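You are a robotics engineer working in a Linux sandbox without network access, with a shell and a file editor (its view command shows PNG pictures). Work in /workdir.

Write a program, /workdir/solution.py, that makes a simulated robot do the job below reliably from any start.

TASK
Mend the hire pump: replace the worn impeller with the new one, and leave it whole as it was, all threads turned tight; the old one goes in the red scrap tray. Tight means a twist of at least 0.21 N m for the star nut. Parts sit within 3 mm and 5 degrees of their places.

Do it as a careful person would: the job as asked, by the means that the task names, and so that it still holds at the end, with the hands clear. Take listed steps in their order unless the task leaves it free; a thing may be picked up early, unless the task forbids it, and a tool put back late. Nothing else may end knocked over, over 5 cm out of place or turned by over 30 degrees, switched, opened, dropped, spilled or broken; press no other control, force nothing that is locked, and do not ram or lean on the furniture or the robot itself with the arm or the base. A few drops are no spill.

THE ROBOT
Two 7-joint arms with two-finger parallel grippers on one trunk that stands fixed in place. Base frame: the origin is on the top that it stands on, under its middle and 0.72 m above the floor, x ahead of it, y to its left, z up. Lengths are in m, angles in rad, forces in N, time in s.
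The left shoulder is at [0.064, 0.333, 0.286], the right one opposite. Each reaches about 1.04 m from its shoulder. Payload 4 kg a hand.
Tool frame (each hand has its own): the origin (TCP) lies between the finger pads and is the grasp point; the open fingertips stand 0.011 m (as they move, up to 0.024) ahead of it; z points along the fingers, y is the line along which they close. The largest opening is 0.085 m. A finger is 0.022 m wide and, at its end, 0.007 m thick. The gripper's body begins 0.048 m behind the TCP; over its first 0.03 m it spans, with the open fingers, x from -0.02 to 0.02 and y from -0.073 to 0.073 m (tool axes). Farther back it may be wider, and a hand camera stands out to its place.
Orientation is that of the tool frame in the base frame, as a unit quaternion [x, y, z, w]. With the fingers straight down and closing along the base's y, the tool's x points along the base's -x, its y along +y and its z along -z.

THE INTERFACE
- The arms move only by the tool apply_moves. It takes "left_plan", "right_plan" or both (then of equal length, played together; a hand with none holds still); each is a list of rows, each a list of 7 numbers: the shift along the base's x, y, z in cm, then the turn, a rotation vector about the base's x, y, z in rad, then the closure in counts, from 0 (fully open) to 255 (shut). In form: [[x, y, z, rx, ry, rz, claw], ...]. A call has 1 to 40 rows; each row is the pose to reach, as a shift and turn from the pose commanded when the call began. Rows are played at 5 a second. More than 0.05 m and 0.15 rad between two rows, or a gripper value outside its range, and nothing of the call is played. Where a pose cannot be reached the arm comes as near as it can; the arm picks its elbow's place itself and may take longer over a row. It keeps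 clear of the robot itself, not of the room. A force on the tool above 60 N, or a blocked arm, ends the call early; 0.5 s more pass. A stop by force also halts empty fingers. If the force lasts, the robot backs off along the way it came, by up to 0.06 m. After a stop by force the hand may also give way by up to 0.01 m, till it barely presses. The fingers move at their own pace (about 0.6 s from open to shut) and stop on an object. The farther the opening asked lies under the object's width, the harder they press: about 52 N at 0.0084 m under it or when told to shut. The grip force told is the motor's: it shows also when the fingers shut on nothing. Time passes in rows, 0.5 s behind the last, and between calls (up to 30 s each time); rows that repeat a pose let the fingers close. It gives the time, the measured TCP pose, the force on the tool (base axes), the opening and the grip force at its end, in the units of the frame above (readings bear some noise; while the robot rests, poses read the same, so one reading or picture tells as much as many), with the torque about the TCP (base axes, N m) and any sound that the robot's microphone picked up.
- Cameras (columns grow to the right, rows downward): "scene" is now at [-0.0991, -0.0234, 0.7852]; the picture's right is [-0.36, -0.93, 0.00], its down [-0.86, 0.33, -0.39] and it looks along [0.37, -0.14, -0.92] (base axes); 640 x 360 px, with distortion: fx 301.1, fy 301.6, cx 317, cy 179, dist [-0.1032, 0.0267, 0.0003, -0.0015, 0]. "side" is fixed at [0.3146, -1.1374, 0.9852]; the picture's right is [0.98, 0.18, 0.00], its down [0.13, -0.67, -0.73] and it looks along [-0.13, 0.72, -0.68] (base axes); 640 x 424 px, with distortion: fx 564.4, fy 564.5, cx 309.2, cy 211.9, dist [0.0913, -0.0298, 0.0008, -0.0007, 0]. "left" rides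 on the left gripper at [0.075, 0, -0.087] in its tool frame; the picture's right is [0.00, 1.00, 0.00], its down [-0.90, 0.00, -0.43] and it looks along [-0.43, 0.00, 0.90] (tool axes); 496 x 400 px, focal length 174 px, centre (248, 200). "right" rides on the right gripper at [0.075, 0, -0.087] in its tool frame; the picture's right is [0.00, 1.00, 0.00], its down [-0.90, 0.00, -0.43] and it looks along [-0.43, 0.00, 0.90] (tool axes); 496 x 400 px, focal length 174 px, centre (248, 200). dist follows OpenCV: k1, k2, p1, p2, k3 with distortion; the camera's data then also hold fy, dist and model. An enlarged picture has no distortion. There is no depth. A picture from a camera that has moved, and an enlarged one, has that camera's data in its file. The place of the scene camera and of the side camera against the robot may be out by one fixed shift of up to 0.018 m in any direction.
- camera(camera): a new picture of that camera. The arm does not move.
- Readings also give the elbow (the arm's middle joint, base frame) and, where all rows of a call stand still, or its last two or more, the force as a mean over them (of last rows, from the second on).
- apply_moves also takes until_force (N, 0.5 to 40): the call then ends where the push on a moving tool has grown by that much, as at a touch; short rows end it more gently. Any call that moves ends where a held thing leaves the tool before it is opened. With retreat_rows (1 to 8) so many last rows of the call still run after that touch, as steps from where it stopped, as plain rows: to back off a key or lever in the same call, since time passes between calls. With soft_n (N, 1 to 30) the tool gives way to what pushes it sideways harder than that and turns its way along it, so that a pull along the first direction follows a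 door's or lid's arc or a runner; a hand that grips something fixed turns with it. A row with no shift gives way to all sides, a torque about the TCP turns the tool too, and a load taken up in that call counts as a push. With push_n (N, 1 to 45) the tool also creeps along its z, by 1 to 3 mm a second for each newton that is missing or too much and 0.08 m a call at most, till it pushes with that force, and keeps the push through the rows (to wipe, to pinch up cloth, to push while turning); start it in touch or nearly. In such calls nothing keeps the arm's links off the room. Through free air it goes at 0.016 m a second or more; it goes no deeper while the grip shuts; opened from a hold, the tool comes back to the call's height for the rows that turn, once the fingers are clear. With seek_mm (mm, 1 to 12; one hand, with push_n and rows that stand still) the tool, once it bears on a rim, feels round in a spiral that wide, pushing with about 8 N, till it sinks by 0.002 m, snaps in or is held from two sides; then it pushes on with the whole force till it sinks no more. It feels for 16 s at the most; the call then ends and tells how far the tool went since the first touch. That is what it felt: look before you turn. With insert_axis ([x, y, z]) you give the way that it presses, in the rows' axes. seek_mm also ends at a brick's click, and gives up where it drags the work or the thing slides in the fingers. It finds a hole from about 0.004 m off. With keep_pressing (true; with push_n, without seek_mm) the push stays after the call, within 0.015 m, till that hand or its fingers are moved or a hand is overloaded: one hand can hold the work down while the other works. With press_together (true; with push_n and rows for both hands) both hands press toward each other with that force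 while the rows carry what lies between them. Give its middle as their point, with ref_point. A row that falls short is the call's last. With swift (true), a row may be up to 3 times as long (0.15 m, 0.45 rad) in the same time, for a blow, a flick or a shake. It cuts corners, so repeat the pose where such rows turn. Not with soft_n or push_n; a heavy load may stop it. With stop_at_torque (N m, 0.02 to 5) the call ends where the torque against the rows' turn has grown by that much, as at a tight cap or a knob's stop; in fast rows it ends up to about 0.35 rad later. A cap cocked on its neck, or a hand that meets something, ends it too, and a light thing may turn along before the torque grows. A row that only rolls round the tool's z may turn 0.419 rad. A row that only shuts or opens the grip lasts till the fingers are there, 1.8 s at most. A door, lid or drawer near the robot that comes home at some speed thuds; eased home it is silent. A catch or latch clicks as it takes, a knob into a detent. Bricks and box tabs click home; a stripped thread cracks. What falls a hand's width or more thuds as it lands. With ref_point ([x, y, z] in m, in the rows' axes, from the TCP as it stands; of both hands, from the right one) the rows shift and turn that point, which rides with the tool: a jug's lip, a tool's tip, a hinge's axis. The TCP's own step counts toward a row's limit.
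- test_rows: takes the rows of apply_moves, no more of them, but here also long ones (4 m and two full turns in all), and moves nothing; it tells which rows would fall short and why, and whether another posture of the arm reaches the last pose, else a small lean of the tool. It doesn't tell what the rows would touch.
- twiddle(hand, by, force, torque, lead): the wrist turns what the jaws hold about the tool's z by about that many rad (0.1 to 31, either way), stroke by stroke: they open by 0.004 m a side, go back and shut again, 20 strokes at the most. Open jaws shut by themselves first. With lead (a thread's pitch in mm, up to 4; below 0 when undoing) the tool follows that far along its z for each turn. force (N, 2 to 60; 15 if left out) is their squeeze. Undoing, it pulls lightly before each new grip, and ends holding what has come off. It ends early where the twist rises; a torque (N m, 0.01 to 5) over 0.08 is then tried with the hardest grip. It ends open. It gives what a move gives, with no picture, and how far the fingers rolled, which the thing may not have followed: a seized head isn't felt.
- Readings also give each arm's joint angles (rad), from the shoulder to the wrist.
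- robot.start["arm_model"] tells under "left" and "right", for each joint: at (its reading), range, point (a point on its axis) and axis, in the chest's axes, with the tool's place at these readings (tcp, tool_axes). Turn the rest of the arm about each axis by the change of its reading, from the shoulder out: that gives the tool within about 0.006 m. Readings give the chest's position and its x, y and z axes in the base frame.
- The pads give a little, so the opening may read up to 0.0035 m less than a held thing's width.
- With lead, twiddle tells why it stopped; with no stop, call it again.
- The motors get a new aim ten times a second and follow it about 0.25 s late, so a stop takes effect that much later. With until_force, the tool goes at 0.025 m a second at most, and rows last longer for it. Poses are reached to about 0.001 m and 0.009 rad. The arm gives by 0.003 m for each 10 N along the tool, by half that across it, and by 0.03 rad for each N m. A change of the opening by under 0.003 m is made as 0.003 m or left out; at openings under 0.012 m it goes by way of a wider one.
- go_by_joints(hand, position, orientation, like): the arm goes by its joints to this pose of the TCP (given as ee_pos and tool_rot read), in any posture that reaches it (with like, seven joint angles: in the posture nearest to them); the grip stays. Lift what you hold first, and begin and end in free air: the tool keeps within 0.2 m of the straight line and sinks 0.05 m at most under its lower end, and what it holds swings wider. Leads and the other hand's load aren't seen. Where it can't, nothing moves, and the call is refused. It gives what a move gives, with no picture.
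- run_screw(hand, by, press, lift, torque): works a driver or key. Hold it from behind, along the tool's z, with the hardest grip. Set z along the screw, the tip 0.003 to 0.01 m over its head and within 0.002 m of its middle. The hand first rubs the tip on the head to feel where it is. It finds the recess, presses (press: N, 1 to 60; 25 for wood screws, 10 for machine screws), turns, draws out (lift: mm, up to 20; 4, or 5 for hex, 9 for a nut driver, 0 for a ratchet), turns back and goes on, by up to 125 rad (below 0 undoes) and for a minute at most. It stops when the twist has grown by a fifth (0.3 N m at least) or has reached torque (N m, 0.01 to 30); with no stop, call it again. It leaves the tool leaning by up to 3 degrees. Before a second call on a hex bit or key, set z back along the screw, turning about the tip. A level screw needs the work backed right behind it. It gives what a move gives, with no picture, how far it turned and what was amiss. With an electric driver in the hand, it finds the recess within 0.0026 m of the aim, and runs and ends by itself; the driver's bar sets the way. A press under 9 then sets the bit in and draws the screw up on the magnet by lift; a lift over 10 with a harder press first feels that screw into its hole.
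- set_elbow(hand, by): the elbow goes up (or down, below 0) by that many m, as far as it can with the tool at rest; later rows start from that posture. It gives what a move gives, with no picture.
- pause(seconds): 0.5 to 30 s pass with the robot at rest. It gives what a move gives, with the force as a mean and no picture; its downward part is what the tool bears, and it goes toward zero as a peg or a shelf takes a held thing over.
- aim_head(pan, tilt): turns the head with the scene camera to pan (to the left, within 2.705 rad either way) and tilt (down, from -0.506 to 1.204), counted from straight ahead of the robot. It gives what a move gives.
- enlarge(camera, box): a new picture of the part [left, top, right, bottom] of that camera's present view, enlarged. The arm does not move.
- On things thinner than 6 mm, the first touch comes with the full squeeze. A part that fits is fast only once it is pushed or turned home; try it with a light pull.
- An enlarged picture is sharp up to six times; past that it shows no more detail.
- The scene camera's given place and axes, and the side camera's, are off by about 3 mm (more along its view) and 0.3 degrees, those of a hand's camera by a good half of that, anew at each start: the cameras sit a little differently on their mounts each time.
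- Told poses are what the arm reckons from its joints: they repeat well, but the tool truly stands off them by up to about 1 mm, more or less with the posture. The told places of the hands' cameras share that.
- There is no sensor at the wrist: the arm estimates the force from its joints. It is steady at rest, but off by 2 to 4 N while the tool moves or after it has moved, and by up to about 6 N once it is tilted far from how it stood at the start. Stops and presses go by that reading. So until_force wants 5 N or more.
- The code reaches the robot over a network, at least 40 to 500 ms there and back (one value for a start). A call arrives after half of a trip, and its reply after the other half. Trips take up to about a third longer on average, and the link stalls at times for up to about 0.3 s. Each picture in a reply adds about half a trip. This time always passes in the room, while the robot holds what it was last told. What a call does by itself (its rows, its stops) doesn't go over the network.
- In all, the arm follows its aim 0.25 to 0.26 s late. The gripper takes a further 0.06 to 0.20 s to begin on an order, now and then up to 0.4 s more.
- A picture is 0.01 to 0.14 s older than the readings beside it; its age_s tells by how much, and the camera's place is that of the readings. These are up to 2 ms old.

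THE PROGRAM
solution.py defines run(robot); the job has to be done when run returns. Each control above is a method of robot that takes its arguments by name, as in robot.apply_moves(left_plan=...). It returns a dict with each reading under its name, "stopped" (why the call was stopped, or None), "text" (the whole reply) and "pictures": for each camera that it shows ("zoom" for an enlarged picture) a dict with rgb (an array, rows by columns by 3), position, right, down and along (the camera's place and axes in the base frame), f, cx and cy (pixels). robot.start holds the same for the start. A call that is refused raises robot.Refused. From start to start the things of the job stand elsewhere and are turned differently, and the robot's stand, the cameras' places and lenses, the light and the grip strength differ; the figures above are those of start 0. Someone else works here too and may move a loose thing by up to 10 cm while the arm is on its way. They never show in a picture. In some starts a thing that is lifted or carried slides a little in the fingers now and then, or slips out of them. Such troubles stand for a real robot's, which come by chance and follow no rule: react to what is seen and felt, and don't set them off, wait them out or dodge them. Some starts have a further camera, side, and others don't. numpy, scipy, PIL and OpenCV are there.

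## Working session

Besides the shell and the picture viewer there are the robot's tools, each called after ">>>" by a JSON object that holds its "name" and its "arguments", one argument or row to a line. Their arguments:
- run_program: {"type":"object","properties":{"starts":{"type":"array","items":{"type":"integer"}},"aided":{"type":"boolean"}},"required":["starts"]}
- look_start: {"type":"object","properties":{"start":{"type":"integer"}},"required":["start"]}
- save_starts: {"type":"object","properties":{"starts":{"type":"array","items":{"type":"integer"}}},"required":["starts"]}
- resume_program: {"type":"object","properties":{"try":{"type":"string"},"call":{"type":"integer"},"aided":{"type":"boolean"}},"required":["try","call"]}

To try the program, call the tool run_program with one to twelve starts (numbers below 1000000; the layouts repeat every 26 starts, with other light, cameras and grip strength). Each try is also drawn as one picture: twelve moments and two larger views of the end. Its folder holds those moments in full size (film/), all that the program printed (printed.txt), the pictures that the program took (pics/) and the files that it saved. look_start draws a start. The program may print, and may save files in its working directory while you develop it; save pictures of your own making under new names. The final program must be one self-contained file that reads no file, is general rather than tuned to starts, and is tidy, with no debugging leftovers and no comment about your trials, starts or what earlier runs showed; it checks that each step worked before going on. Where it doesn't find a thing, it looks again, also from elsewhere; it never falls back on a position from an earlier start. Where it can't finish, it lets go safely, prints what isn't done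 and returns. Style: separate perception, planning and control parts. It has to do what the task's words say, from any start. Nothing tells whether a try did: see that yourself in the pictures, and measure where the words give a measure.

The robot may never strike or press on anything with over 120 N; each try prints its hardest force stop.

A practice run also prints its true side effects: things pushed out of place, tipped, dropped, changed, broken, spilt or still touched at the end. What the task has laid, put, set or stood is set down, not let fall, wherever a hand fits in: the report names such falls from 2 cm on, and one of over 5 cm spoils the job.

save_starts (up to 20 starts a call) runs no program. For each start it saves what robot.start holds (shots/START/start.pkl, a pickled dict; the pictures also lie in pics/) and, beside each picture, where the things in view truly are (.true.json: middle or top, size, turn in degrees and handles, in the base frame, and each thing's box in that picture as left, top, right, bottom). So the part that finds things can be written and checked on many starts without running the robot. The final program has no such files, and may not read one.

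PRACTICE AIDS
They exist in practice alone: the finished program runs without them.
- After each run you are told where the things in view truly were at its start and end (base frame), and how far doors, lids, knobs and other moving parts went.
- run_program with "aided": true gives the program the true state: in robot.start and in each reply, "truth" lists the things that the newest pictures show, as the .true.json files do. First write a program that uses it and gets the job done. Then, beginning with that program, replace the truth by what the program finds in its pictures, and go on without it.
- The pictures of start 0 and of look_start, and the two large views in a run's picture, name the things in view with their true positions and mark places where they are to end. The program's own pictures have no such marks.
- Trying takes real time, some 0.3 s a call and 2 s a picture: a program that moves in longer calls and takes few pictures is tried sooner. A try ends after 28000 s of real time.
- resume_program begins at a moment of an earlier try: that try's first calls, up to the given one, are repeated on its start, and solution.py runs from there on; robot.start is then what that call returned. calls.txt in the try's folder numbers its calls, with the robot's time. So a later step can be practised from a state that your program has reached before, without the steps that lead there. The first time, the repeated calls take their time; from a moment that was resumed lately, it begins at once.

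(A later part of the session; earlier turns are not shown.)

View /workdir/pics/scenes0.png

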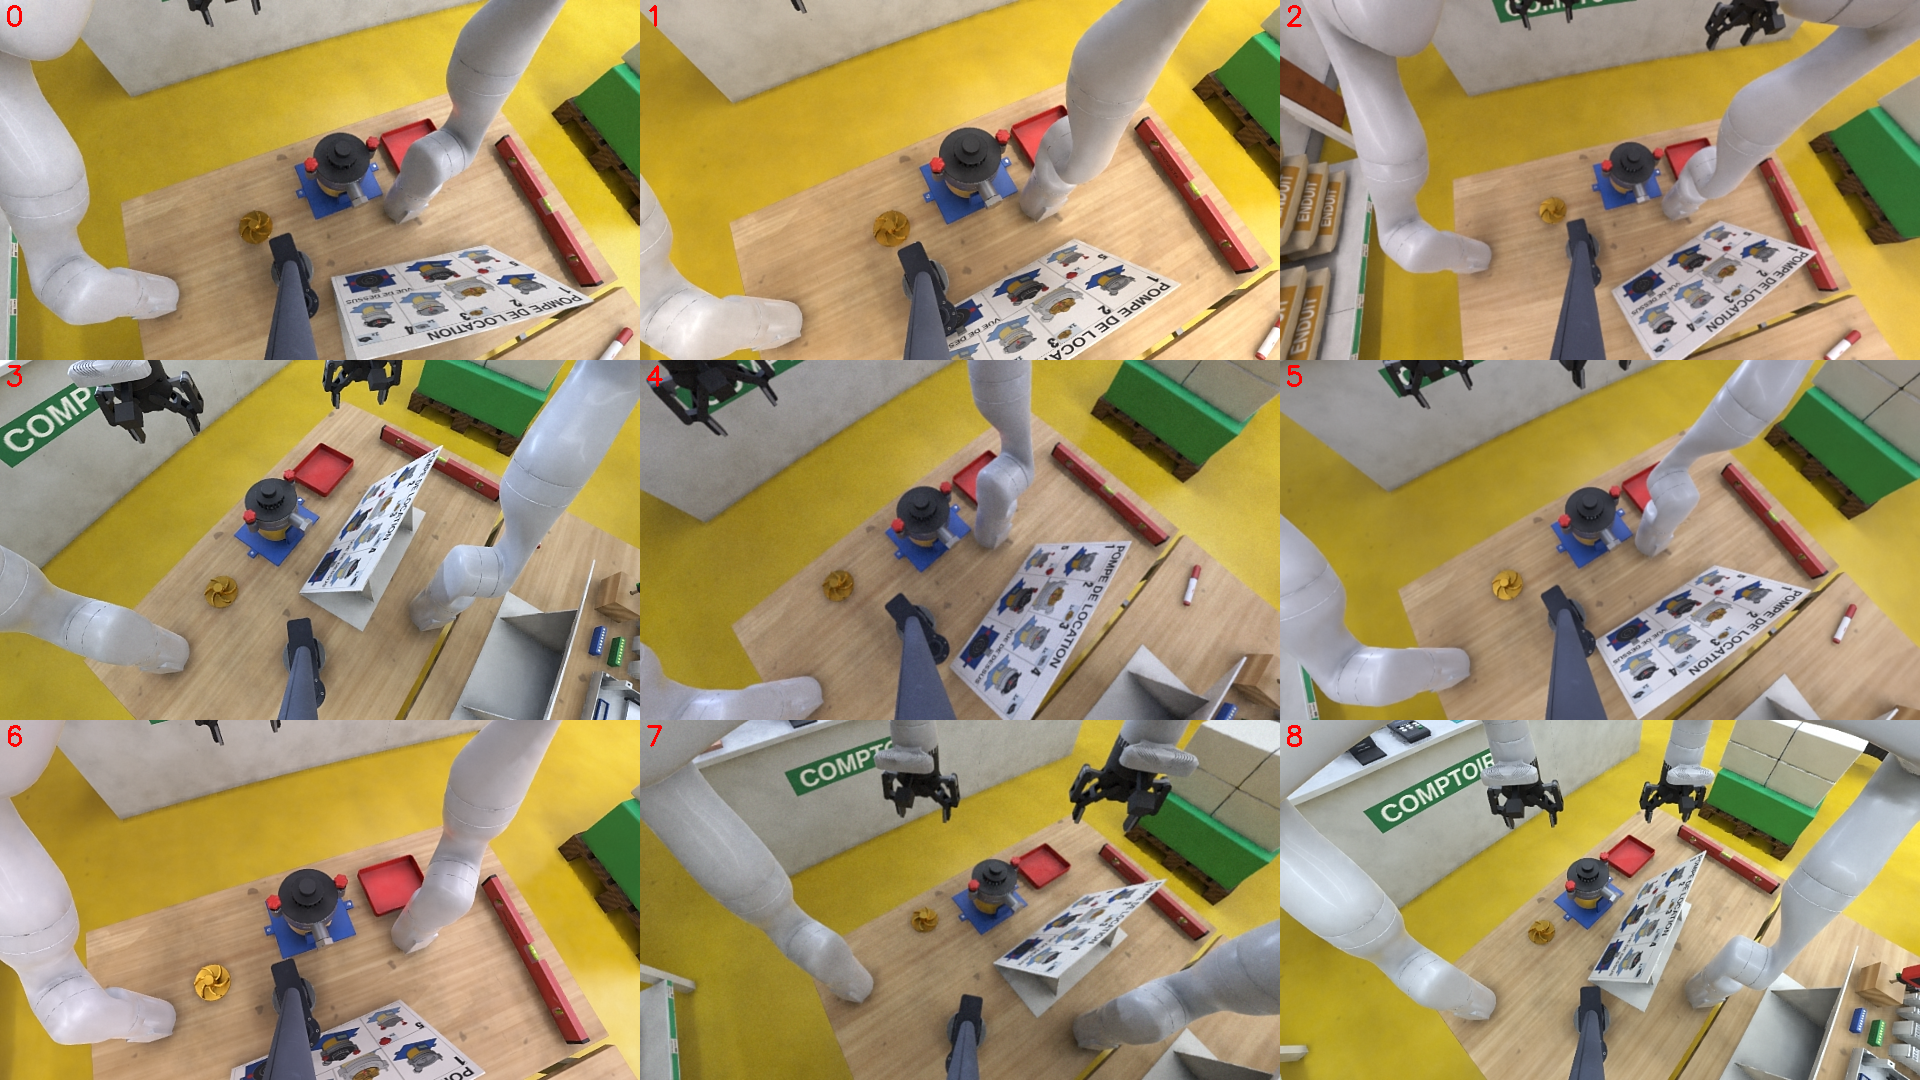

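View /workdir/pics/scenes9.png

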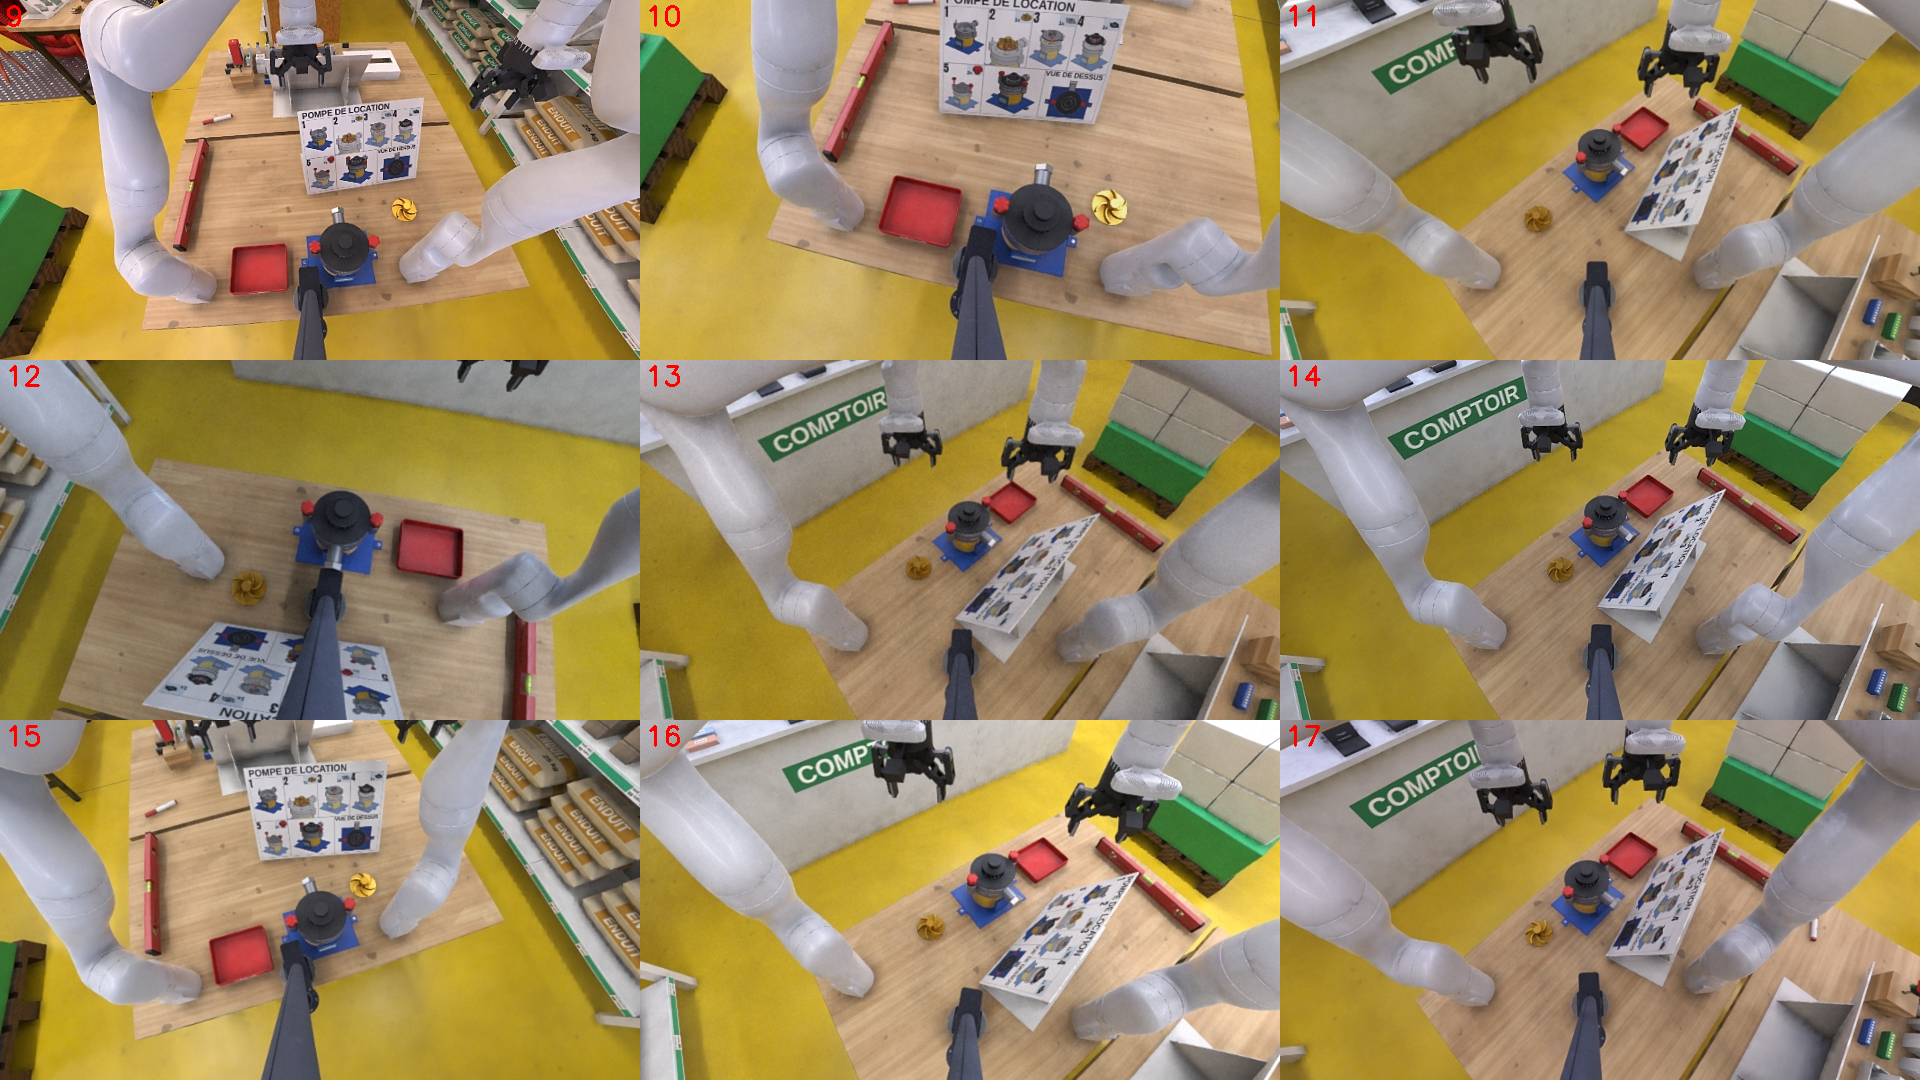

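View /workdir/pics/scenes18.png

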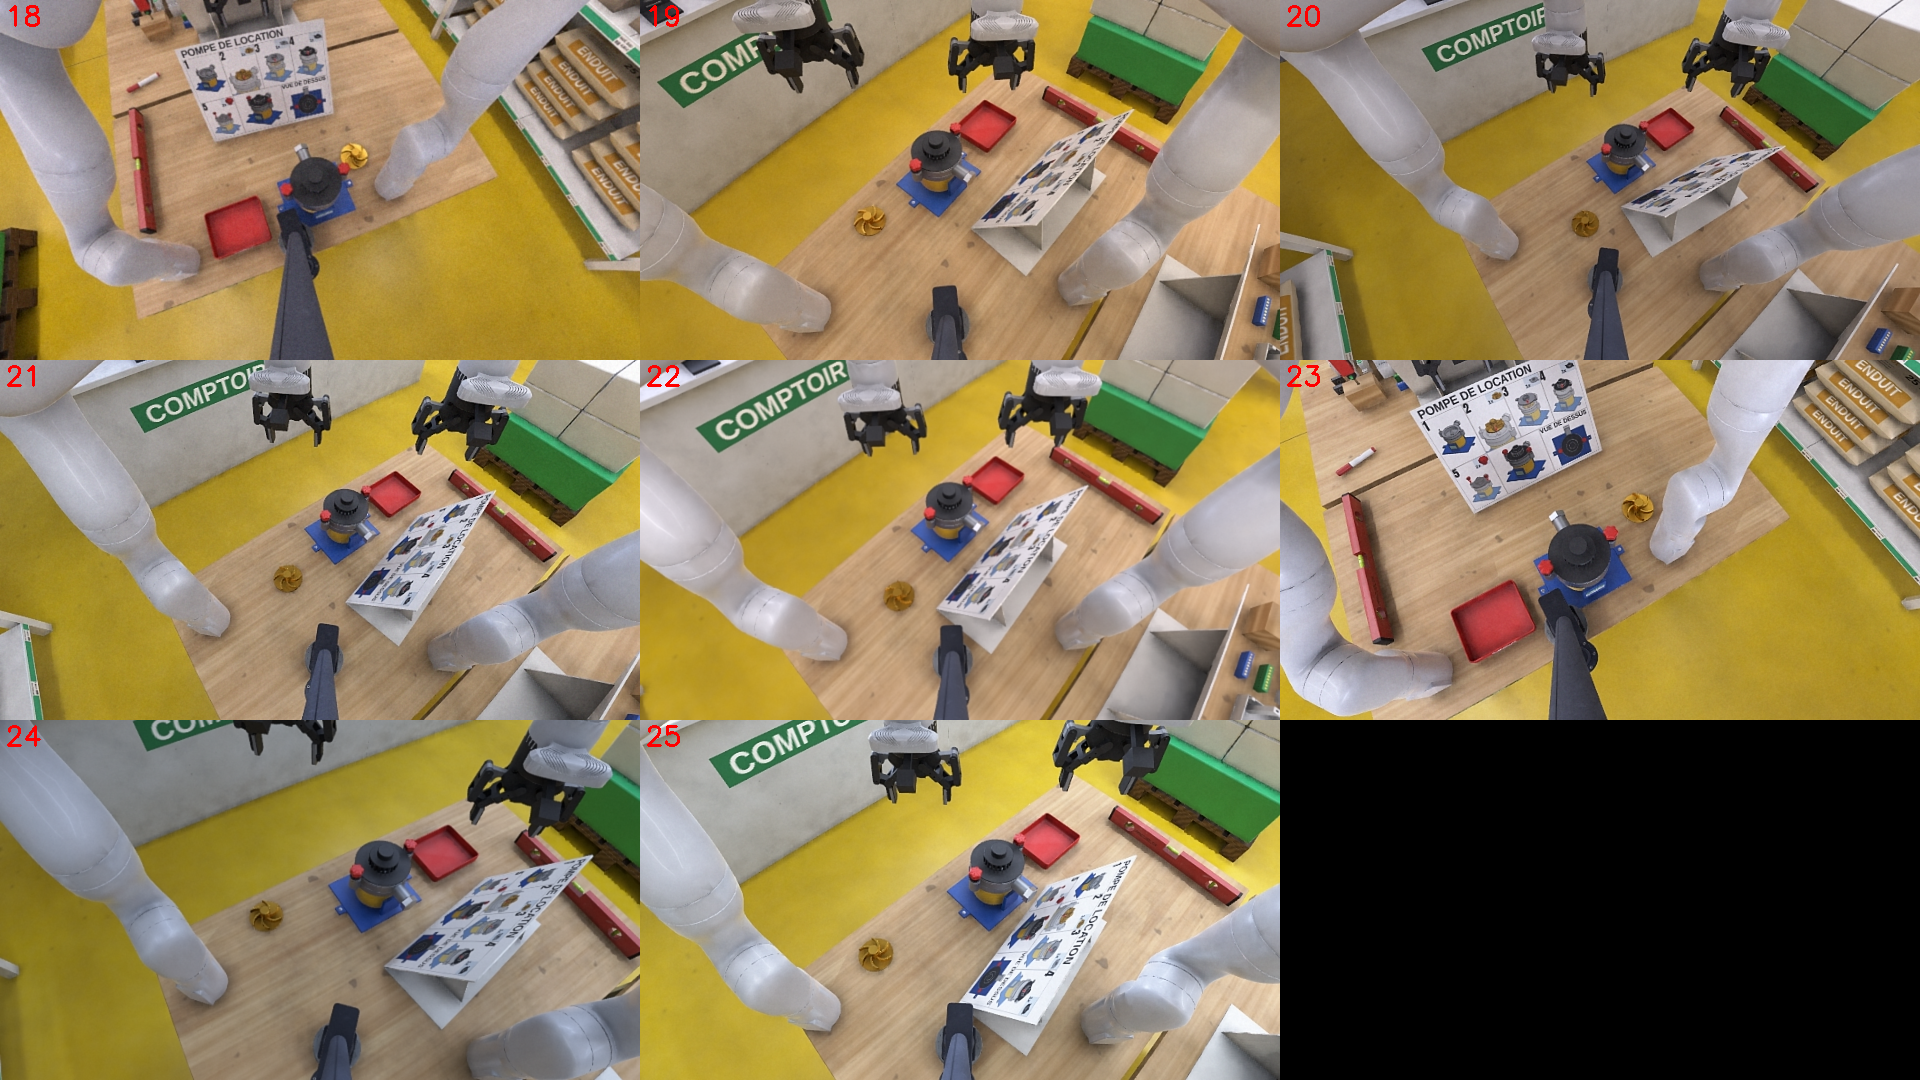

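```bash
cd /workdir; cat > solution.py <<'E'
import numpy as np, cv2
def run(robot):
    for i,b in enumerate([[295,0,500,125],[300,10,400,66],[380,10,480,66],[295,60,400,120],[380,60,480,120],[330,150,510,280],[440,180,500,230]]):
        r=robot.enlarge(camera='scene',box=b)
        p=r['pictures']['zoom']
        print(p['rgb'].shape,{k:v for k,v in p.items() if k!='rgb'})
    print(r['text'])
E
```

```text
(no output)
```

>>> {"name": "run_program", "arguments": {
  "starts": [10],
  "aided": true
}}

```text
start 10: the program ran to its end; ended at 1 s after 7 calls; force stops 0; side effects: none; picture: runs/004_start10/film.png
truly, at the start (base frame, m): wear plate middle [0.11, -0.1, 0.146], turned -90.0 degrees; strainer middle [0.11, -0.1, 0.163], turned -90.0 degrees; new impeller middle [0.215, -0.294, 0.018], turned 119.0 degrees; star nut middle [0.11, -0.022, 0.155], turned -90.0 degrees; star nut middle [0.11, -0.178, 0.155], turned -90.0 degrees; scrap top [0.1, 0.15, 0.004], turned -90.0 degrees; leaflet middle [0.503, -0.016, 0.133], turned -81.0 degrees
truly, at the end (base frame, m): wear plate middle [0.11, -0.1, 0.146], turned -90.0 degrees; strainer middle [0.11, -0.1, 0.163], turned -90.0 degrees; new impeller middle [0.215, -0.294, 0.018], turned 119.0 degrees; star nut middle [0.11, -0.022, 0.155], turned -90.0 degrees; star nut middle [0.11, -0.178, 0.155], turned -90.0 degrees; scrap top [0.1, 0.15, 0.004], turned -90.0 degrees; leaflet middle [0.503, -0.016, 0.133], turned -81.0 degrees
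(358, 640, 3) {'position': array([-0.0993,  0.0143,  0.7832]), 'right': array([ 0.2293, -0.9733,  0.    ]), 'down': array([-0.9072, -0.2138, -0.3624]), 'along': array([ 0.3527,  0.0831, -0.932 ]), 'f': 886.6, 'cx': 92.7, 'cy': 501.0, 'age_s': 0.075}
(358, 640, 3) {'position': array([-0.0993,  0.0143,  0.7832]), 'right': array([ 0.2293, -0.9733,  0.    ]), 'down': array([-0.9072, -0.2138, -0.3624]), 'along': array([ 0.3527,  0.0831, -0.932 ]), 'f': 1999.2, 'cx': 115.7, 'cy': 1038.1, 'age_s': 0.072}
(358, 640, 3) {'position': array([-0.0993,  0.0143,  0.7832]), 'right': array([ 0.2293, -0.9733,  0.    ]), 'down': array([-0.9072, -0.2138, -0.3624]), 'along': array([ 0.3527,  0.0831, -0.932 ]), 'f': 1910.4, 'cx': -351.2, 'cy': 1010.4, 'age_s': 0.068}
(358, 640, 3) {'position': array([-0.0993,  0.0143,  0.7832]), 'right': array([ 0.2293, -0.9733,  0.    ]), 'down': array([-0.9072, -0.2138, -0.3624]), 'along': array([ 0.3527,  0.0831, -0.932 ]), 'f': 1938.2, 'cx': 139.4, 'cy': 699.5, 'age_s': 0.088}
(358, 640, 3) {'position': array([-0.0993,  0.0143,  0.7832]), 'right': array([ 0.2293, -0.9733,  0.    ]), 'down': array([-0.9072, -0.2138, -0.3624]), 'along': array([ 0.3527,  0.0831, -0.932 ]), 'f': 1875.4, 'cx': -331.1, 'cy': 689.5, 'age_s': 0.074}
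(358, 640, 3) {'position': array([-0.0993,  0.0143,  0.7832]), 'right': array([ 0.2293, -0.9733,  0.    ]), 'down': array([-0.9072, -0.2138, -0.3624]), 'along': array([ 0.3527,  0.0831, -0.932 ]), 'f': 889.0, 'cx': 35.3, 'cy': 79.5, 'age_s': 0.061}
(358, 640, 3) {'position': array([-0.0993,  0.0143,  0.7832]), 'right': array([ 0.2293, -0.9733,  0.    ]), 'down': array([-0.9072, -0.2138, -0.3624]), 'along': array([ 0.3527,  0.0831, -0.932 ]), 'f': 2331.2, 'cx': -771.6, 'cy': -7.0, 'age_s': 0.087}
6.94 times; it has an f, cx and cy of its own
```

```bash
cd /workdir; ls -R runs/004_start10; cat runs/004_start10/calls.txt; cat > mont.py <<'E'
import sys,cv2,numpy as np
out=sys.argv[1]; n=int(sys.argv[2]); fs=sys.argv[3:]
ims=[cv2.imread(f) for f in fs]
h=max(i.shape[0] for i in ims); w=max(i.shape[1] for i in ims)
rows=(len(ims)+n-1)//n
M=np.zeros((rows*h,n*w,3),np.uint8)
for k,(i,f) in enumerate(zip(ims,fs)):
    M[(k//n)*h:(k//n)*h+i.shape[0],(k%n)*w:(k%n)*w+i.shape[1]]=i
    cv2.putText(M,f.split('/')[-1][:-4],((k%n)*w+3,(k//n)*h+14),0,0.45,(0,255,0),1)
cv2.imwrite(out,M)
E
python3 mont.py pics/m.png 2 runs/004_start10/pics/*zoom.png
```

```text
runs/004_start10:
calls.txt
film
film.png
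pics
printed.txt
solution.py

runs/004_start10/film:
00_0s.png
01_0s.png
02_0s.png
03_0s.png
04_0s.png
05_0s.png
06_1s.png
07_1s.png
08_1s.png
09_1s.png
10_1s.png
11_1s.png

runs/004_start10/pics:
000_left.json
000_left.png
000_right.json
000_right.png
000_scene.json
000_scene.png
000_side.json
000_side.png
001_zoom.json
001_zoom.png
002_zoom.json
002_zoom.png
003_zoom.json
003_zoom.png
004_zoom.json
004_zoom.png
005_zoom.json
005_zoom.png
006_zoom.json
006_zoom.png
007_zoom.json
007_zoom.png
1 0.1 s enlarge
2 0.2 s enlarge
3 0.3 s enlarge
4 0.5 s enlarge
5 0.6 s enlarge
6 0.7 s enlarge
7 0.9 s enlarge
```

View /workdir/pics/m.png

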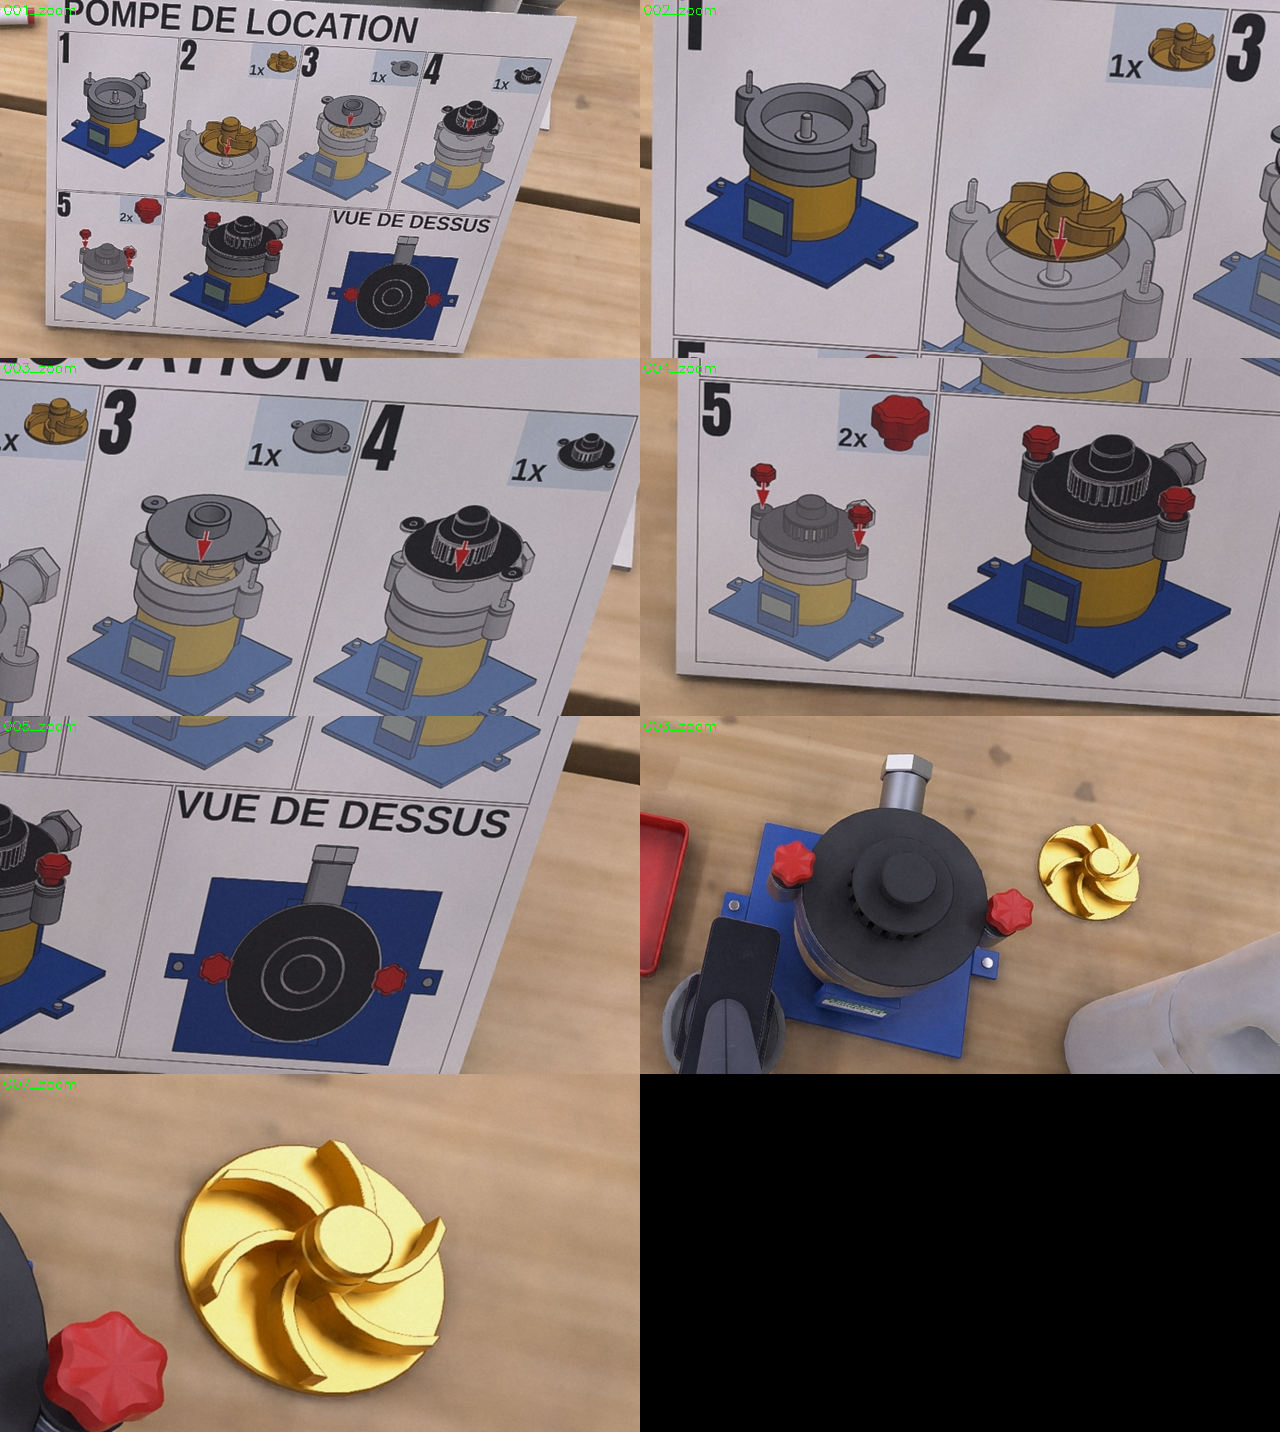

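```bash
cd /workdir; cat > devlib.py <<'E'
import numpy as np, cv2, time, pickle
from scipy.spatial.transform import Rotation as Rot
np.set_printoptions(precision=4,suppress=True,linewidth=160)
def down(psi): return Rot.from_euler('z',psi).as_matrix()@np.diag([-1.,1,-1])
class Dev:
    def __init__(s,robot):
        s.r=robot; s.st=robot.start; s.claw={'left':0,'right':0}
    def call(s,name,**k):
        t=time.time(); r=getattr(s.r,name)(**k)
        if 'left_ee_pos' in r: s.st=r
        s.dt=time.time()-t
        return r
    def pose(s,h): return np.array(s.st[h+'_ee_pos']),Rot.from_quat(s.st[h+'_tool_rot']).as_matrix()
    def show(s,h,tag=''):
        p,R=s.pose(h); st=s.st
        extra=[l for l in st['text'].split('\n') if not l.startswith(('left_','right_','chest','head','clock'))]
        print(tag,'t=%.1f'%st['clock'],'p',p,'yaw %.1f'%np.degrees(np.arctan2(-R[0,1],R[1,1])),'z',R[:2,2],'F',st[h+'_force'],'M',st[h+'_moment'],'w',st[h+'_width'],st[h+'_gripper_force'],'q',st[h+'_joint angles'],'stop',st['stopped'],extra,'real %.1f'%s.dt)
    def rows(s,h,p1,R1=None,step=0.04,rstep=0.14,claw=None):
        p0,R0=s.pose(h)
        if R1 is None: R1=R0
        d=np.array(p1)-p0; rv=Rot.from_matrix(R1@R0.T).as_rotvec()
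        n=int(max(1,np.ceil(np.linalg.norm(d)/step),np.ceil(np.linalg.norm(rv)/rstep)))
        c=s.claw[h] if claw is None else claw
        return [[*map(float,d*100*k/n),*map(float,rv*k/n),int(c)] for k in range(1,n+1)]
    def go(s,h,p1,R1=None,step=0.04,claw=None,tag='go',**k):
        rows=s.rows(h,p1,R1,step,claw=claw); s.claw[h]=rows[0][6]
        r=s.call('apply_moves',**{h+'_plan':rows},**k); s.show(h,tag); return r
    def rel(s,h,d,step=0.04,tag='rel',**k):
        return s.go(h,s.pose(h)[0]+np.array(d),None,step,tag=tag,**k)
    def grip(s,h,c):
        s.claw[h]=c
        r=s.call('apply_moves',**{h+'_plan':[[0,0,0,0,0,0,c]]}); s.show(h,'grip'); return r
    def zoom(s,cam,box):
        return s.r.enlarge(camera=cam,box=[int(b) for b in box])['pictures']['zoom']
E
cat > solution.py <<'E'
import sys; sys.path.insert(0,'/workdir')
from devlib import *
def run(robot):
    d=Dev(robot); h='left'
    c=np.array([0.382,0.028,0.0])
    r=d.go(h,c+[0,0,0.35],down(0))
    print(r.keys(), r['pictures'].keys()); print(r['text'])
    r=d.go(h,c+[0,0,0.24],down(np.radians(45)))
    r=d.call('camera',camera=h); print(r.keys(), r['text'], d.dt)
    d.zoom(h,[148,100,348,260])
    print(robot.test_rows(left_plan=[[0,0,-1,0,0,0,0]]))
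    print(robot.test_rows(left_plan=[[-30,-5,0,0,0,0,0]]))
    print(robot.test_rows(left_plan=[[-35,25,0,0,0,0,0]]))
    print(robot.test_rows(left_plan=[[0,0,0,0,0,3,0],[0,0,0,0,0,6,0]]))
E
```

```text
(no output)
```

>>> {"name": "run_program", "arguments": {
  "starts": [3],
  "aided": true
}}

```text
start 3: the program ran to its end; ended at 4 s after 8 calls; force stops 0; side effects: none; picture: runs/005_start3/film.png
truly, at the start (base frame, m): wear plate middle [0.382, 0.028, 0.146], turned 135.0 degrees; strainer middle [0.382, 0.028, 0.163], turned 135.0 degrees; new impeller middle [0.204, 0.199, 0.018], turned 94.0 degrees; star nut middle [0.437, -0.027, 0.155], turned 135.0 degrees; star nut middle [0.327, 0.083, 0.155], turned 135.0 degrees; scrap top [0.566, -0.141, 0.004], turned 135.0 degrees; leaflet middle [0.261, -0.219, 0.133], turned 139.0 degrees; red scrap tray middle [0.566, -0.141, 0.015], turned 135.0 degrees
truly, at the end (base frame, m): wear plate middle [0.382, 0.028, 0.146], turned 135.0 degrees; strainer middle [0.382, 0.028, 0.163], turned 135.0 degrees; new impeller middle [0.204, 0.199, 0.018], turned 94.0 degrees; star nut middle [0.437, -0.027, 0.155], turned 135.0 degrees; star nut middle [0.327, 0.083, 0.155], turned 135.0 degrees; scrap top [0.566, -0.141, 0.004], turned 135.0 degrees; leaflet middle [0.261, -0.219, 0.133], turned 139.0 degrees; red scrap tray middle [0.566, -0.141, 0.015], turned 135.0 degrees
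e': [0.184, 0.136, 0.023], 'yaw': 135.0, 'tilt': 0, 'foot_top_z': [0.134, 0.157]}, {'name': 'strainer', 'centre': [0.382, 0.028, 0.163], 'size': [0.184, 0.136, 0.048], 'yaw': 135.0, 'tilt': 0, 'foot_top_z': [0.139, 0.187]}, {'name': 'new impeller', 'centre': [0.204, 0.199, 0.018], 'size': [0.09, 0.09, 0.036], 'yaw': 94.0, 'tilt': 0, 'foot_top_z': [0.0, 0.036]}, {'name': 'star nut', 'centre': [0.437, -0.027, 0.155], 'size': [0.03, 0.03, 0.024], 'yaw': 135.0, 'tilt': 0, 'foot_top_z': [0.143, 0.167]}, {'name': 'star nut', 'centre': [0.327, 0.083, 0.155], 'size': [0.03, 0.03, 0.024], 'yaw': 135.0, 'tilt': 0, 'foot_top_z': [0.143, 0.167]}, {'name': 'scrap', 'top': [0.566, -0.141, 0.004], 'size': [0.164, 0.134], 'yaw': 135.0}, {'name': 'leaflet', 'centre': [0.261, -0.219, 0.133], 'size': [0.42, 0.193, 0.265], 'yaw': 139.0, 'tilt': 0, 'foot_top_z': [0.0, 0.265]}, {'name': 'red scrap tray', 'centre': [0.566, -0.141, 0.015], 'size': [0.17, 0.14, 0.03], 'yaw': 135.0, 'tilt': 0, 'foot_top_z': [0.0, 0.03]}], 'pictures': {}}
{'stopped': None, 'text': 'left hand would fall short: row 2 (row 2: joint 6, 7 at its end (1 is at the shoulder); short by 0.001 m and 0.227 rad; another posture of the arm reaches the last pose)', 'left hand would fall short': 'row 2 (row 2: joint 6, 7 at its end (1 is at the shoulder); short by 0.001 m and 0.227 rad; another posture of the arm reaches the last pose)', 'truth': [{'name': 'wear plate', 'centre': [0.382, 0.028, 0.146], 'size': [0.184, 0.136, 0.023], 'yaw': 135.0, 'tilt': 0, 'foot_top_z': [0.134, 0.157]}, {'name': 'strainer', 'centre': [0.382, 0.028, 0.163], 'size': [0.184, 0.136, 0.048], 'yaw': 135.0, 'tilt': 0, 'foot_top_z': [0.139, 0.187]}, {'name': 'new impeller', 'centre': [0.204, 0.199, 0.018], 'size': [0.09, 0.09, 0.036], 'yaw': 94.0, 'tilt':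 0, 'foot_top_z': [0.0, 0.036]}, {'name': 'star nut', 'centre': [0.437, -0.027, 0.155], 'size': [0.03, 0.03, 0.024], 'yaw': 135.0, 'tilt': 0, 'foot_top_z': [0.143, 0.167]}, {'name': 'star nut', 'centre': [0.327, 0.083, 0.155], 'size': [0.03, 0.03, 0.024], 'yaw': 135.0, 'tilt': 0, 'foot_top_z': [0.143, 0.167]}, {'name': 'scrap', 'top': [0.566, -0.141, 0.004], 'size': [0.164, 0.134], 'yaw': 135.0}, {'name': 'leaflet', 'centre': [0.261, -0.219, 0.133], 'size': [0.42, 0.193, 0.265], 'yaw': 139.0, 'tilt': 0, 'foot_top_z': [0.0, 0.265]}, {'name': 'red scrap tray', 'centre': [0.566, -0.141, 0.015], 'size': [0.17, 0.14, 0.03], 'yaw': 135.0, 'tilt': 0, 'foot_top_z': [0.0, 0.03]}], 'pictures': {}}
```

```bash
cd /workdir; cut -c1-420 runs/005_start3/printed.txt; ls runs/005_start3/pics/*.png; cat runs/005_start3/calls.txt
```

```text
go t=2.3 p [0.3826 0.029  0.3507] yaw -0.0 z [0. 0.] F [-1.9, -0.9, -0.9] M [0.16, -0.35, -0.06] w 0.0853 0.2 q [0.579, 0.323, -0.244, 1.339, 0.077, 1.489, 2.321] stop None ["left joints allow a turn about the tool's z of: [0.873, -6.283]"] real 2.0
dict_keys(['stopped', 'text', 'clock', 'left_ee_pos', 'left_tool_rot', 'left_force', 'left_moment', 'left_width', 'left_gripper_force', 'left_joint angles', 'left_elbow', 'right_ee_pos', 'right_tool_rot', 'right_force', 'right_moment', 'right_width', 'right_gripper_force', 'right_joint angles', 'right_elbow', "left joints allow a turn about the tool's z of", 'chest position', 'chest axes', 'head pan, tilt', 'truth', 
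clock: 2.3
left_ee_pos: [0.3826, 0.029, 0.3507]
left_tool_rot: [0.0, 1.0, 0.0, 0.0]
left_force: [-1.9, -0.9, -0.9]
left_moment: [0.16, -0.35, -0.06]
left_width: 0.0853
left_gripper_force: 0.2
left_joint angles: [0.579, 0.323, -0.244, 1.339, 0.077, 1.489, 2.321]
left_elbow: [0.173, 0.2618, 0.685]
right_ee_pos: [0.4205, -0.1865, 0.385]
right_tool_rot: [0.001, 1.0, 0.001, 0.001]
right_force: [0.2, 0.1, 0.1]
right_moment: [0.0, 0.03, 0.0]
right_width: 0.0853
right_gripper_force: 0.0
right_joint angles: [-0.26, 0.265, -0.857, 1.395, 0.201, 1.569, 2.56]
right_elbow: [0.16, -0.3651, 0.693]
left joints allow a turn about the tool's z of: [0.873, -6.283]
chest position: [-0.0, 0.0, 0.2859]
chest axes: [[1.0, 0.0, 0.0], [0.0, 1.0, 0.0], [0.0, 0.0, 1.0]]
head pan, tilt: [-0.159, 1.087]
go t=4.1 p [0.3819 0.028  0.2391] yaw 45.3 z [-0.0034  0.0029] F [-1.2, -0.3, 0.6] M [0.05, -0.18, -0.1] w 0.0853 0.1 q [0.674, 0.382, -0.11, 1.609, 0.045, 1.155, 1.559] stop None ["left joints allow a turn about the tool's z of: [2.443, -5.76]"] real 1.5
dict_keys(['stopped', 'text', 'taken', 'truth', 'pictures']) taken 0.44468235969543457
{'stopped': None, 'text': 'every row is in reach', 'every row is in reach': '', 'truth': [{'name': 'wear plate', 'centre': [0.382, 0.028, 0.146], 'size': [0.184, 0.136, 0.023], 'yaw': 135.0, 'tilt': 0, 'foot_top_z': [0.134, 0.157]}, {'name': 'strainer', 'centre': [0.382, 0.028, 0.163], 'size': [0.184, 0.136, 0.048], 'yaw': 135.0, 'tilt': 0, 'foot_top_z': [0.139, 0.187]}, {'name': 'new impeller', 'centre': [0.204, 0.1
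{'stopped': None, 'text': 'every row is in reach', 'every row is in reach': '', 'truth': [{'name': 'wear plate', 'centre': [0.382, 0.028, 0.146], 'size': [0.184, 0.136, 0.023], 'yaw': 135.0, 'tilt': 0, 'foot_top_z': [0.134, 0.157]}, {'name': 'strainer', 'centre': [0.382, 0.028, 0.163], 'size': [0.184, 0.136, 0.048], 'yaw': 135.0, 'tilt': 0, 'foot_top_z': [0.139, 0.187]}, {'name': 'new impeller', 'centre': [0.204, 0.1
{'stopped': None, 'text': "left hand would fall short: row 1 (row 1: the arm would meet the robot's body; short by 0.112 m and 0.0 rad; no clear posture reaches the last pose from here)", 'left hand would fall short': "row 1 (row 1: the arm would meet the robot's body; short by 0.112 m and 0.0 rad; no clear posture reaches the last pose from here)", 'truth': [{'name': 'wear plate', 'centre': [0.382, 0.028, 0.146], 's
{'stopped': None, 'text': 'left hand would fall short: row 2 (row 2: joint 6, 7 at its end (1 is at the shoulder); short by 0.001 m and 0.227 rad; another posture of the arm reaches the last pose)', 'left hand would fall short': 'row 2 (row 2: joint 6, 7 at its end (1 is at the shoulder); short by 0.001 m and 0.227 rad; another posture of the arm reaches the last pose)', 'truth': [{'name': 'wear plate', 'centre': [0.
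runs/005_start3/pics/000_left.png
runs/005_start3/pics/000_right.png
runs/005_start3/pics/000_scene.png
runs/005_start3/pics/000_side.png
runs/005_start3/pics/003_left.png
runs/005_start3/pics/004_zoom.png
1 2.3 s apply_moves
2 4.1 s apply_moves
3 4.1 s camera
4 4.2 s enlarge
5 4.2 s test_rows
6 4.3 s test_rows
7 4.3 s test_rows
8 4.4 s test_rows
```

View /workdir/runs/005_start3/film.png

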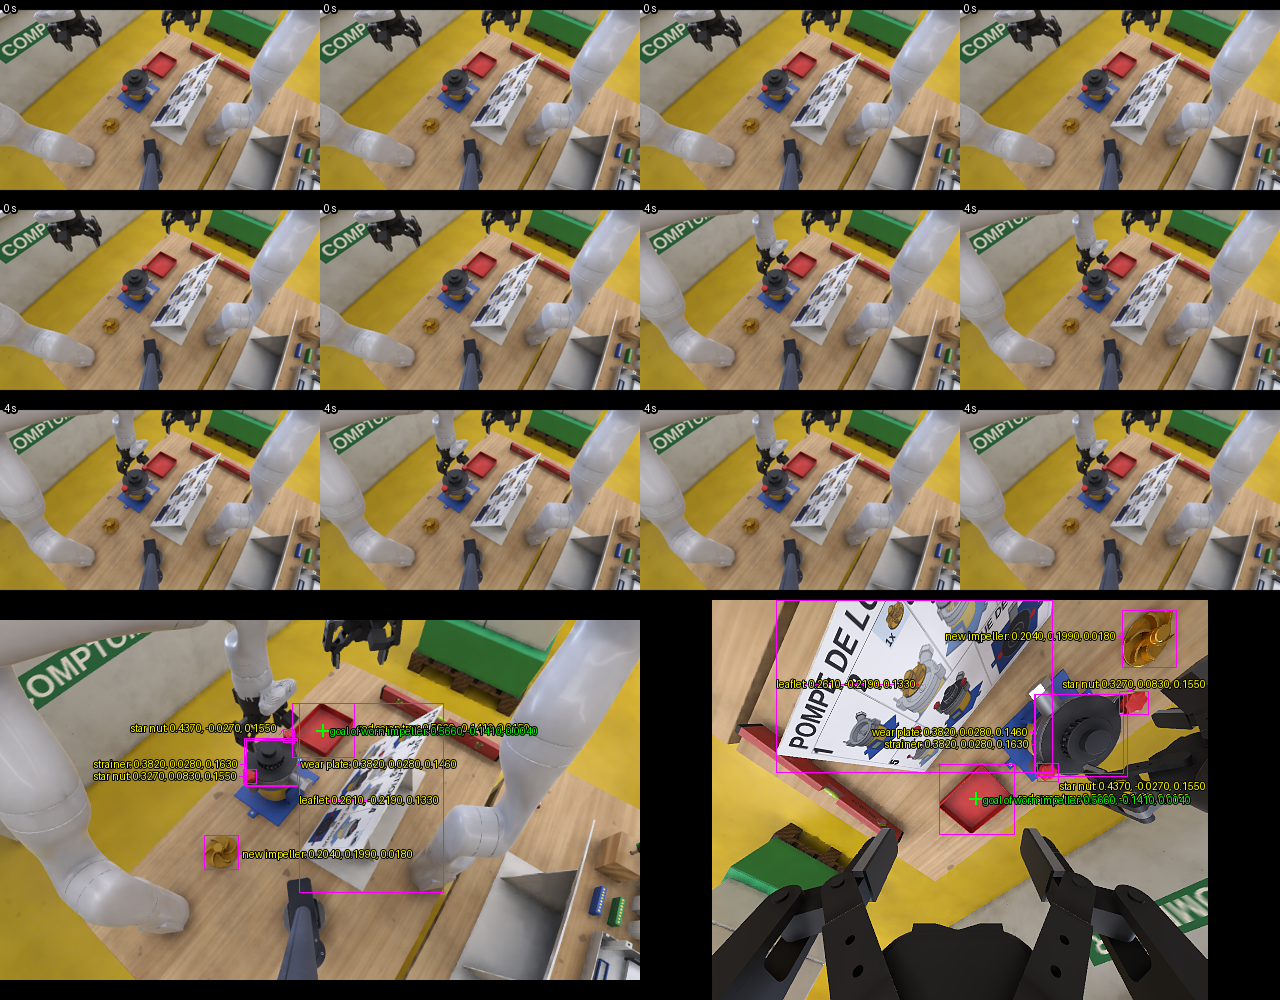

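```bash
cd /workdir; python3 mont.py pics/m.png 2 runs/005_start3/pics/003_left.png runs/005_start3/pics/004_zoom.png; cat runs/005_start3/pics/004_zoom.json; cat runs/005_start3/pics/003_left.json; python3 - <<'E'
import pickle,numpy as np,cv2
ims=[pickle.load(open(f'/workdir/shots/{s}/start.pkl','rb'))['pictures']['side']['rgb'] for s in (9,10,12,3)]
print([i.shape for i in ims])
h=max(i.shape[0] for i in ims); w=max(i.shape[1] for i in ims)
ims=[cv2.copyMakeBorder(i,0,h-i.shape[0],0,w-i.shape[1],0) for i in ims]
cv2.imwrite('/workdir/pics/m2.png',np.vstack([np.hstack(ims[:2]),np.hstack(ims[2:])])[:,:,::-1])
E
```

```text
{"position": [0.3283, -0.0255, 0.3261], "right": [-0.7096, 0.7046, 0.0033], "down": [0.6372, 0.6395, 0.4303], "along": [0.3011, 0.3074, -0.9027], "f": 432.1, "cx": 248.0, "cy": 249.6, "age_s": 0.027}{"position": [0.3284, -0.0256, 0.3259], "right": [-0.71, 0.7042, 0.0038], "down": [0.6369, 0.6398, 0.4303], "along": [0.3006, 0.308, -0.9026], "f": 174.2, "cx": 248.0, "cy": 200.0, "age_s": 0.047}[(424, 640, 3), (424, 640, 3), (424, 640, 3), (424, 640, 3)]
```

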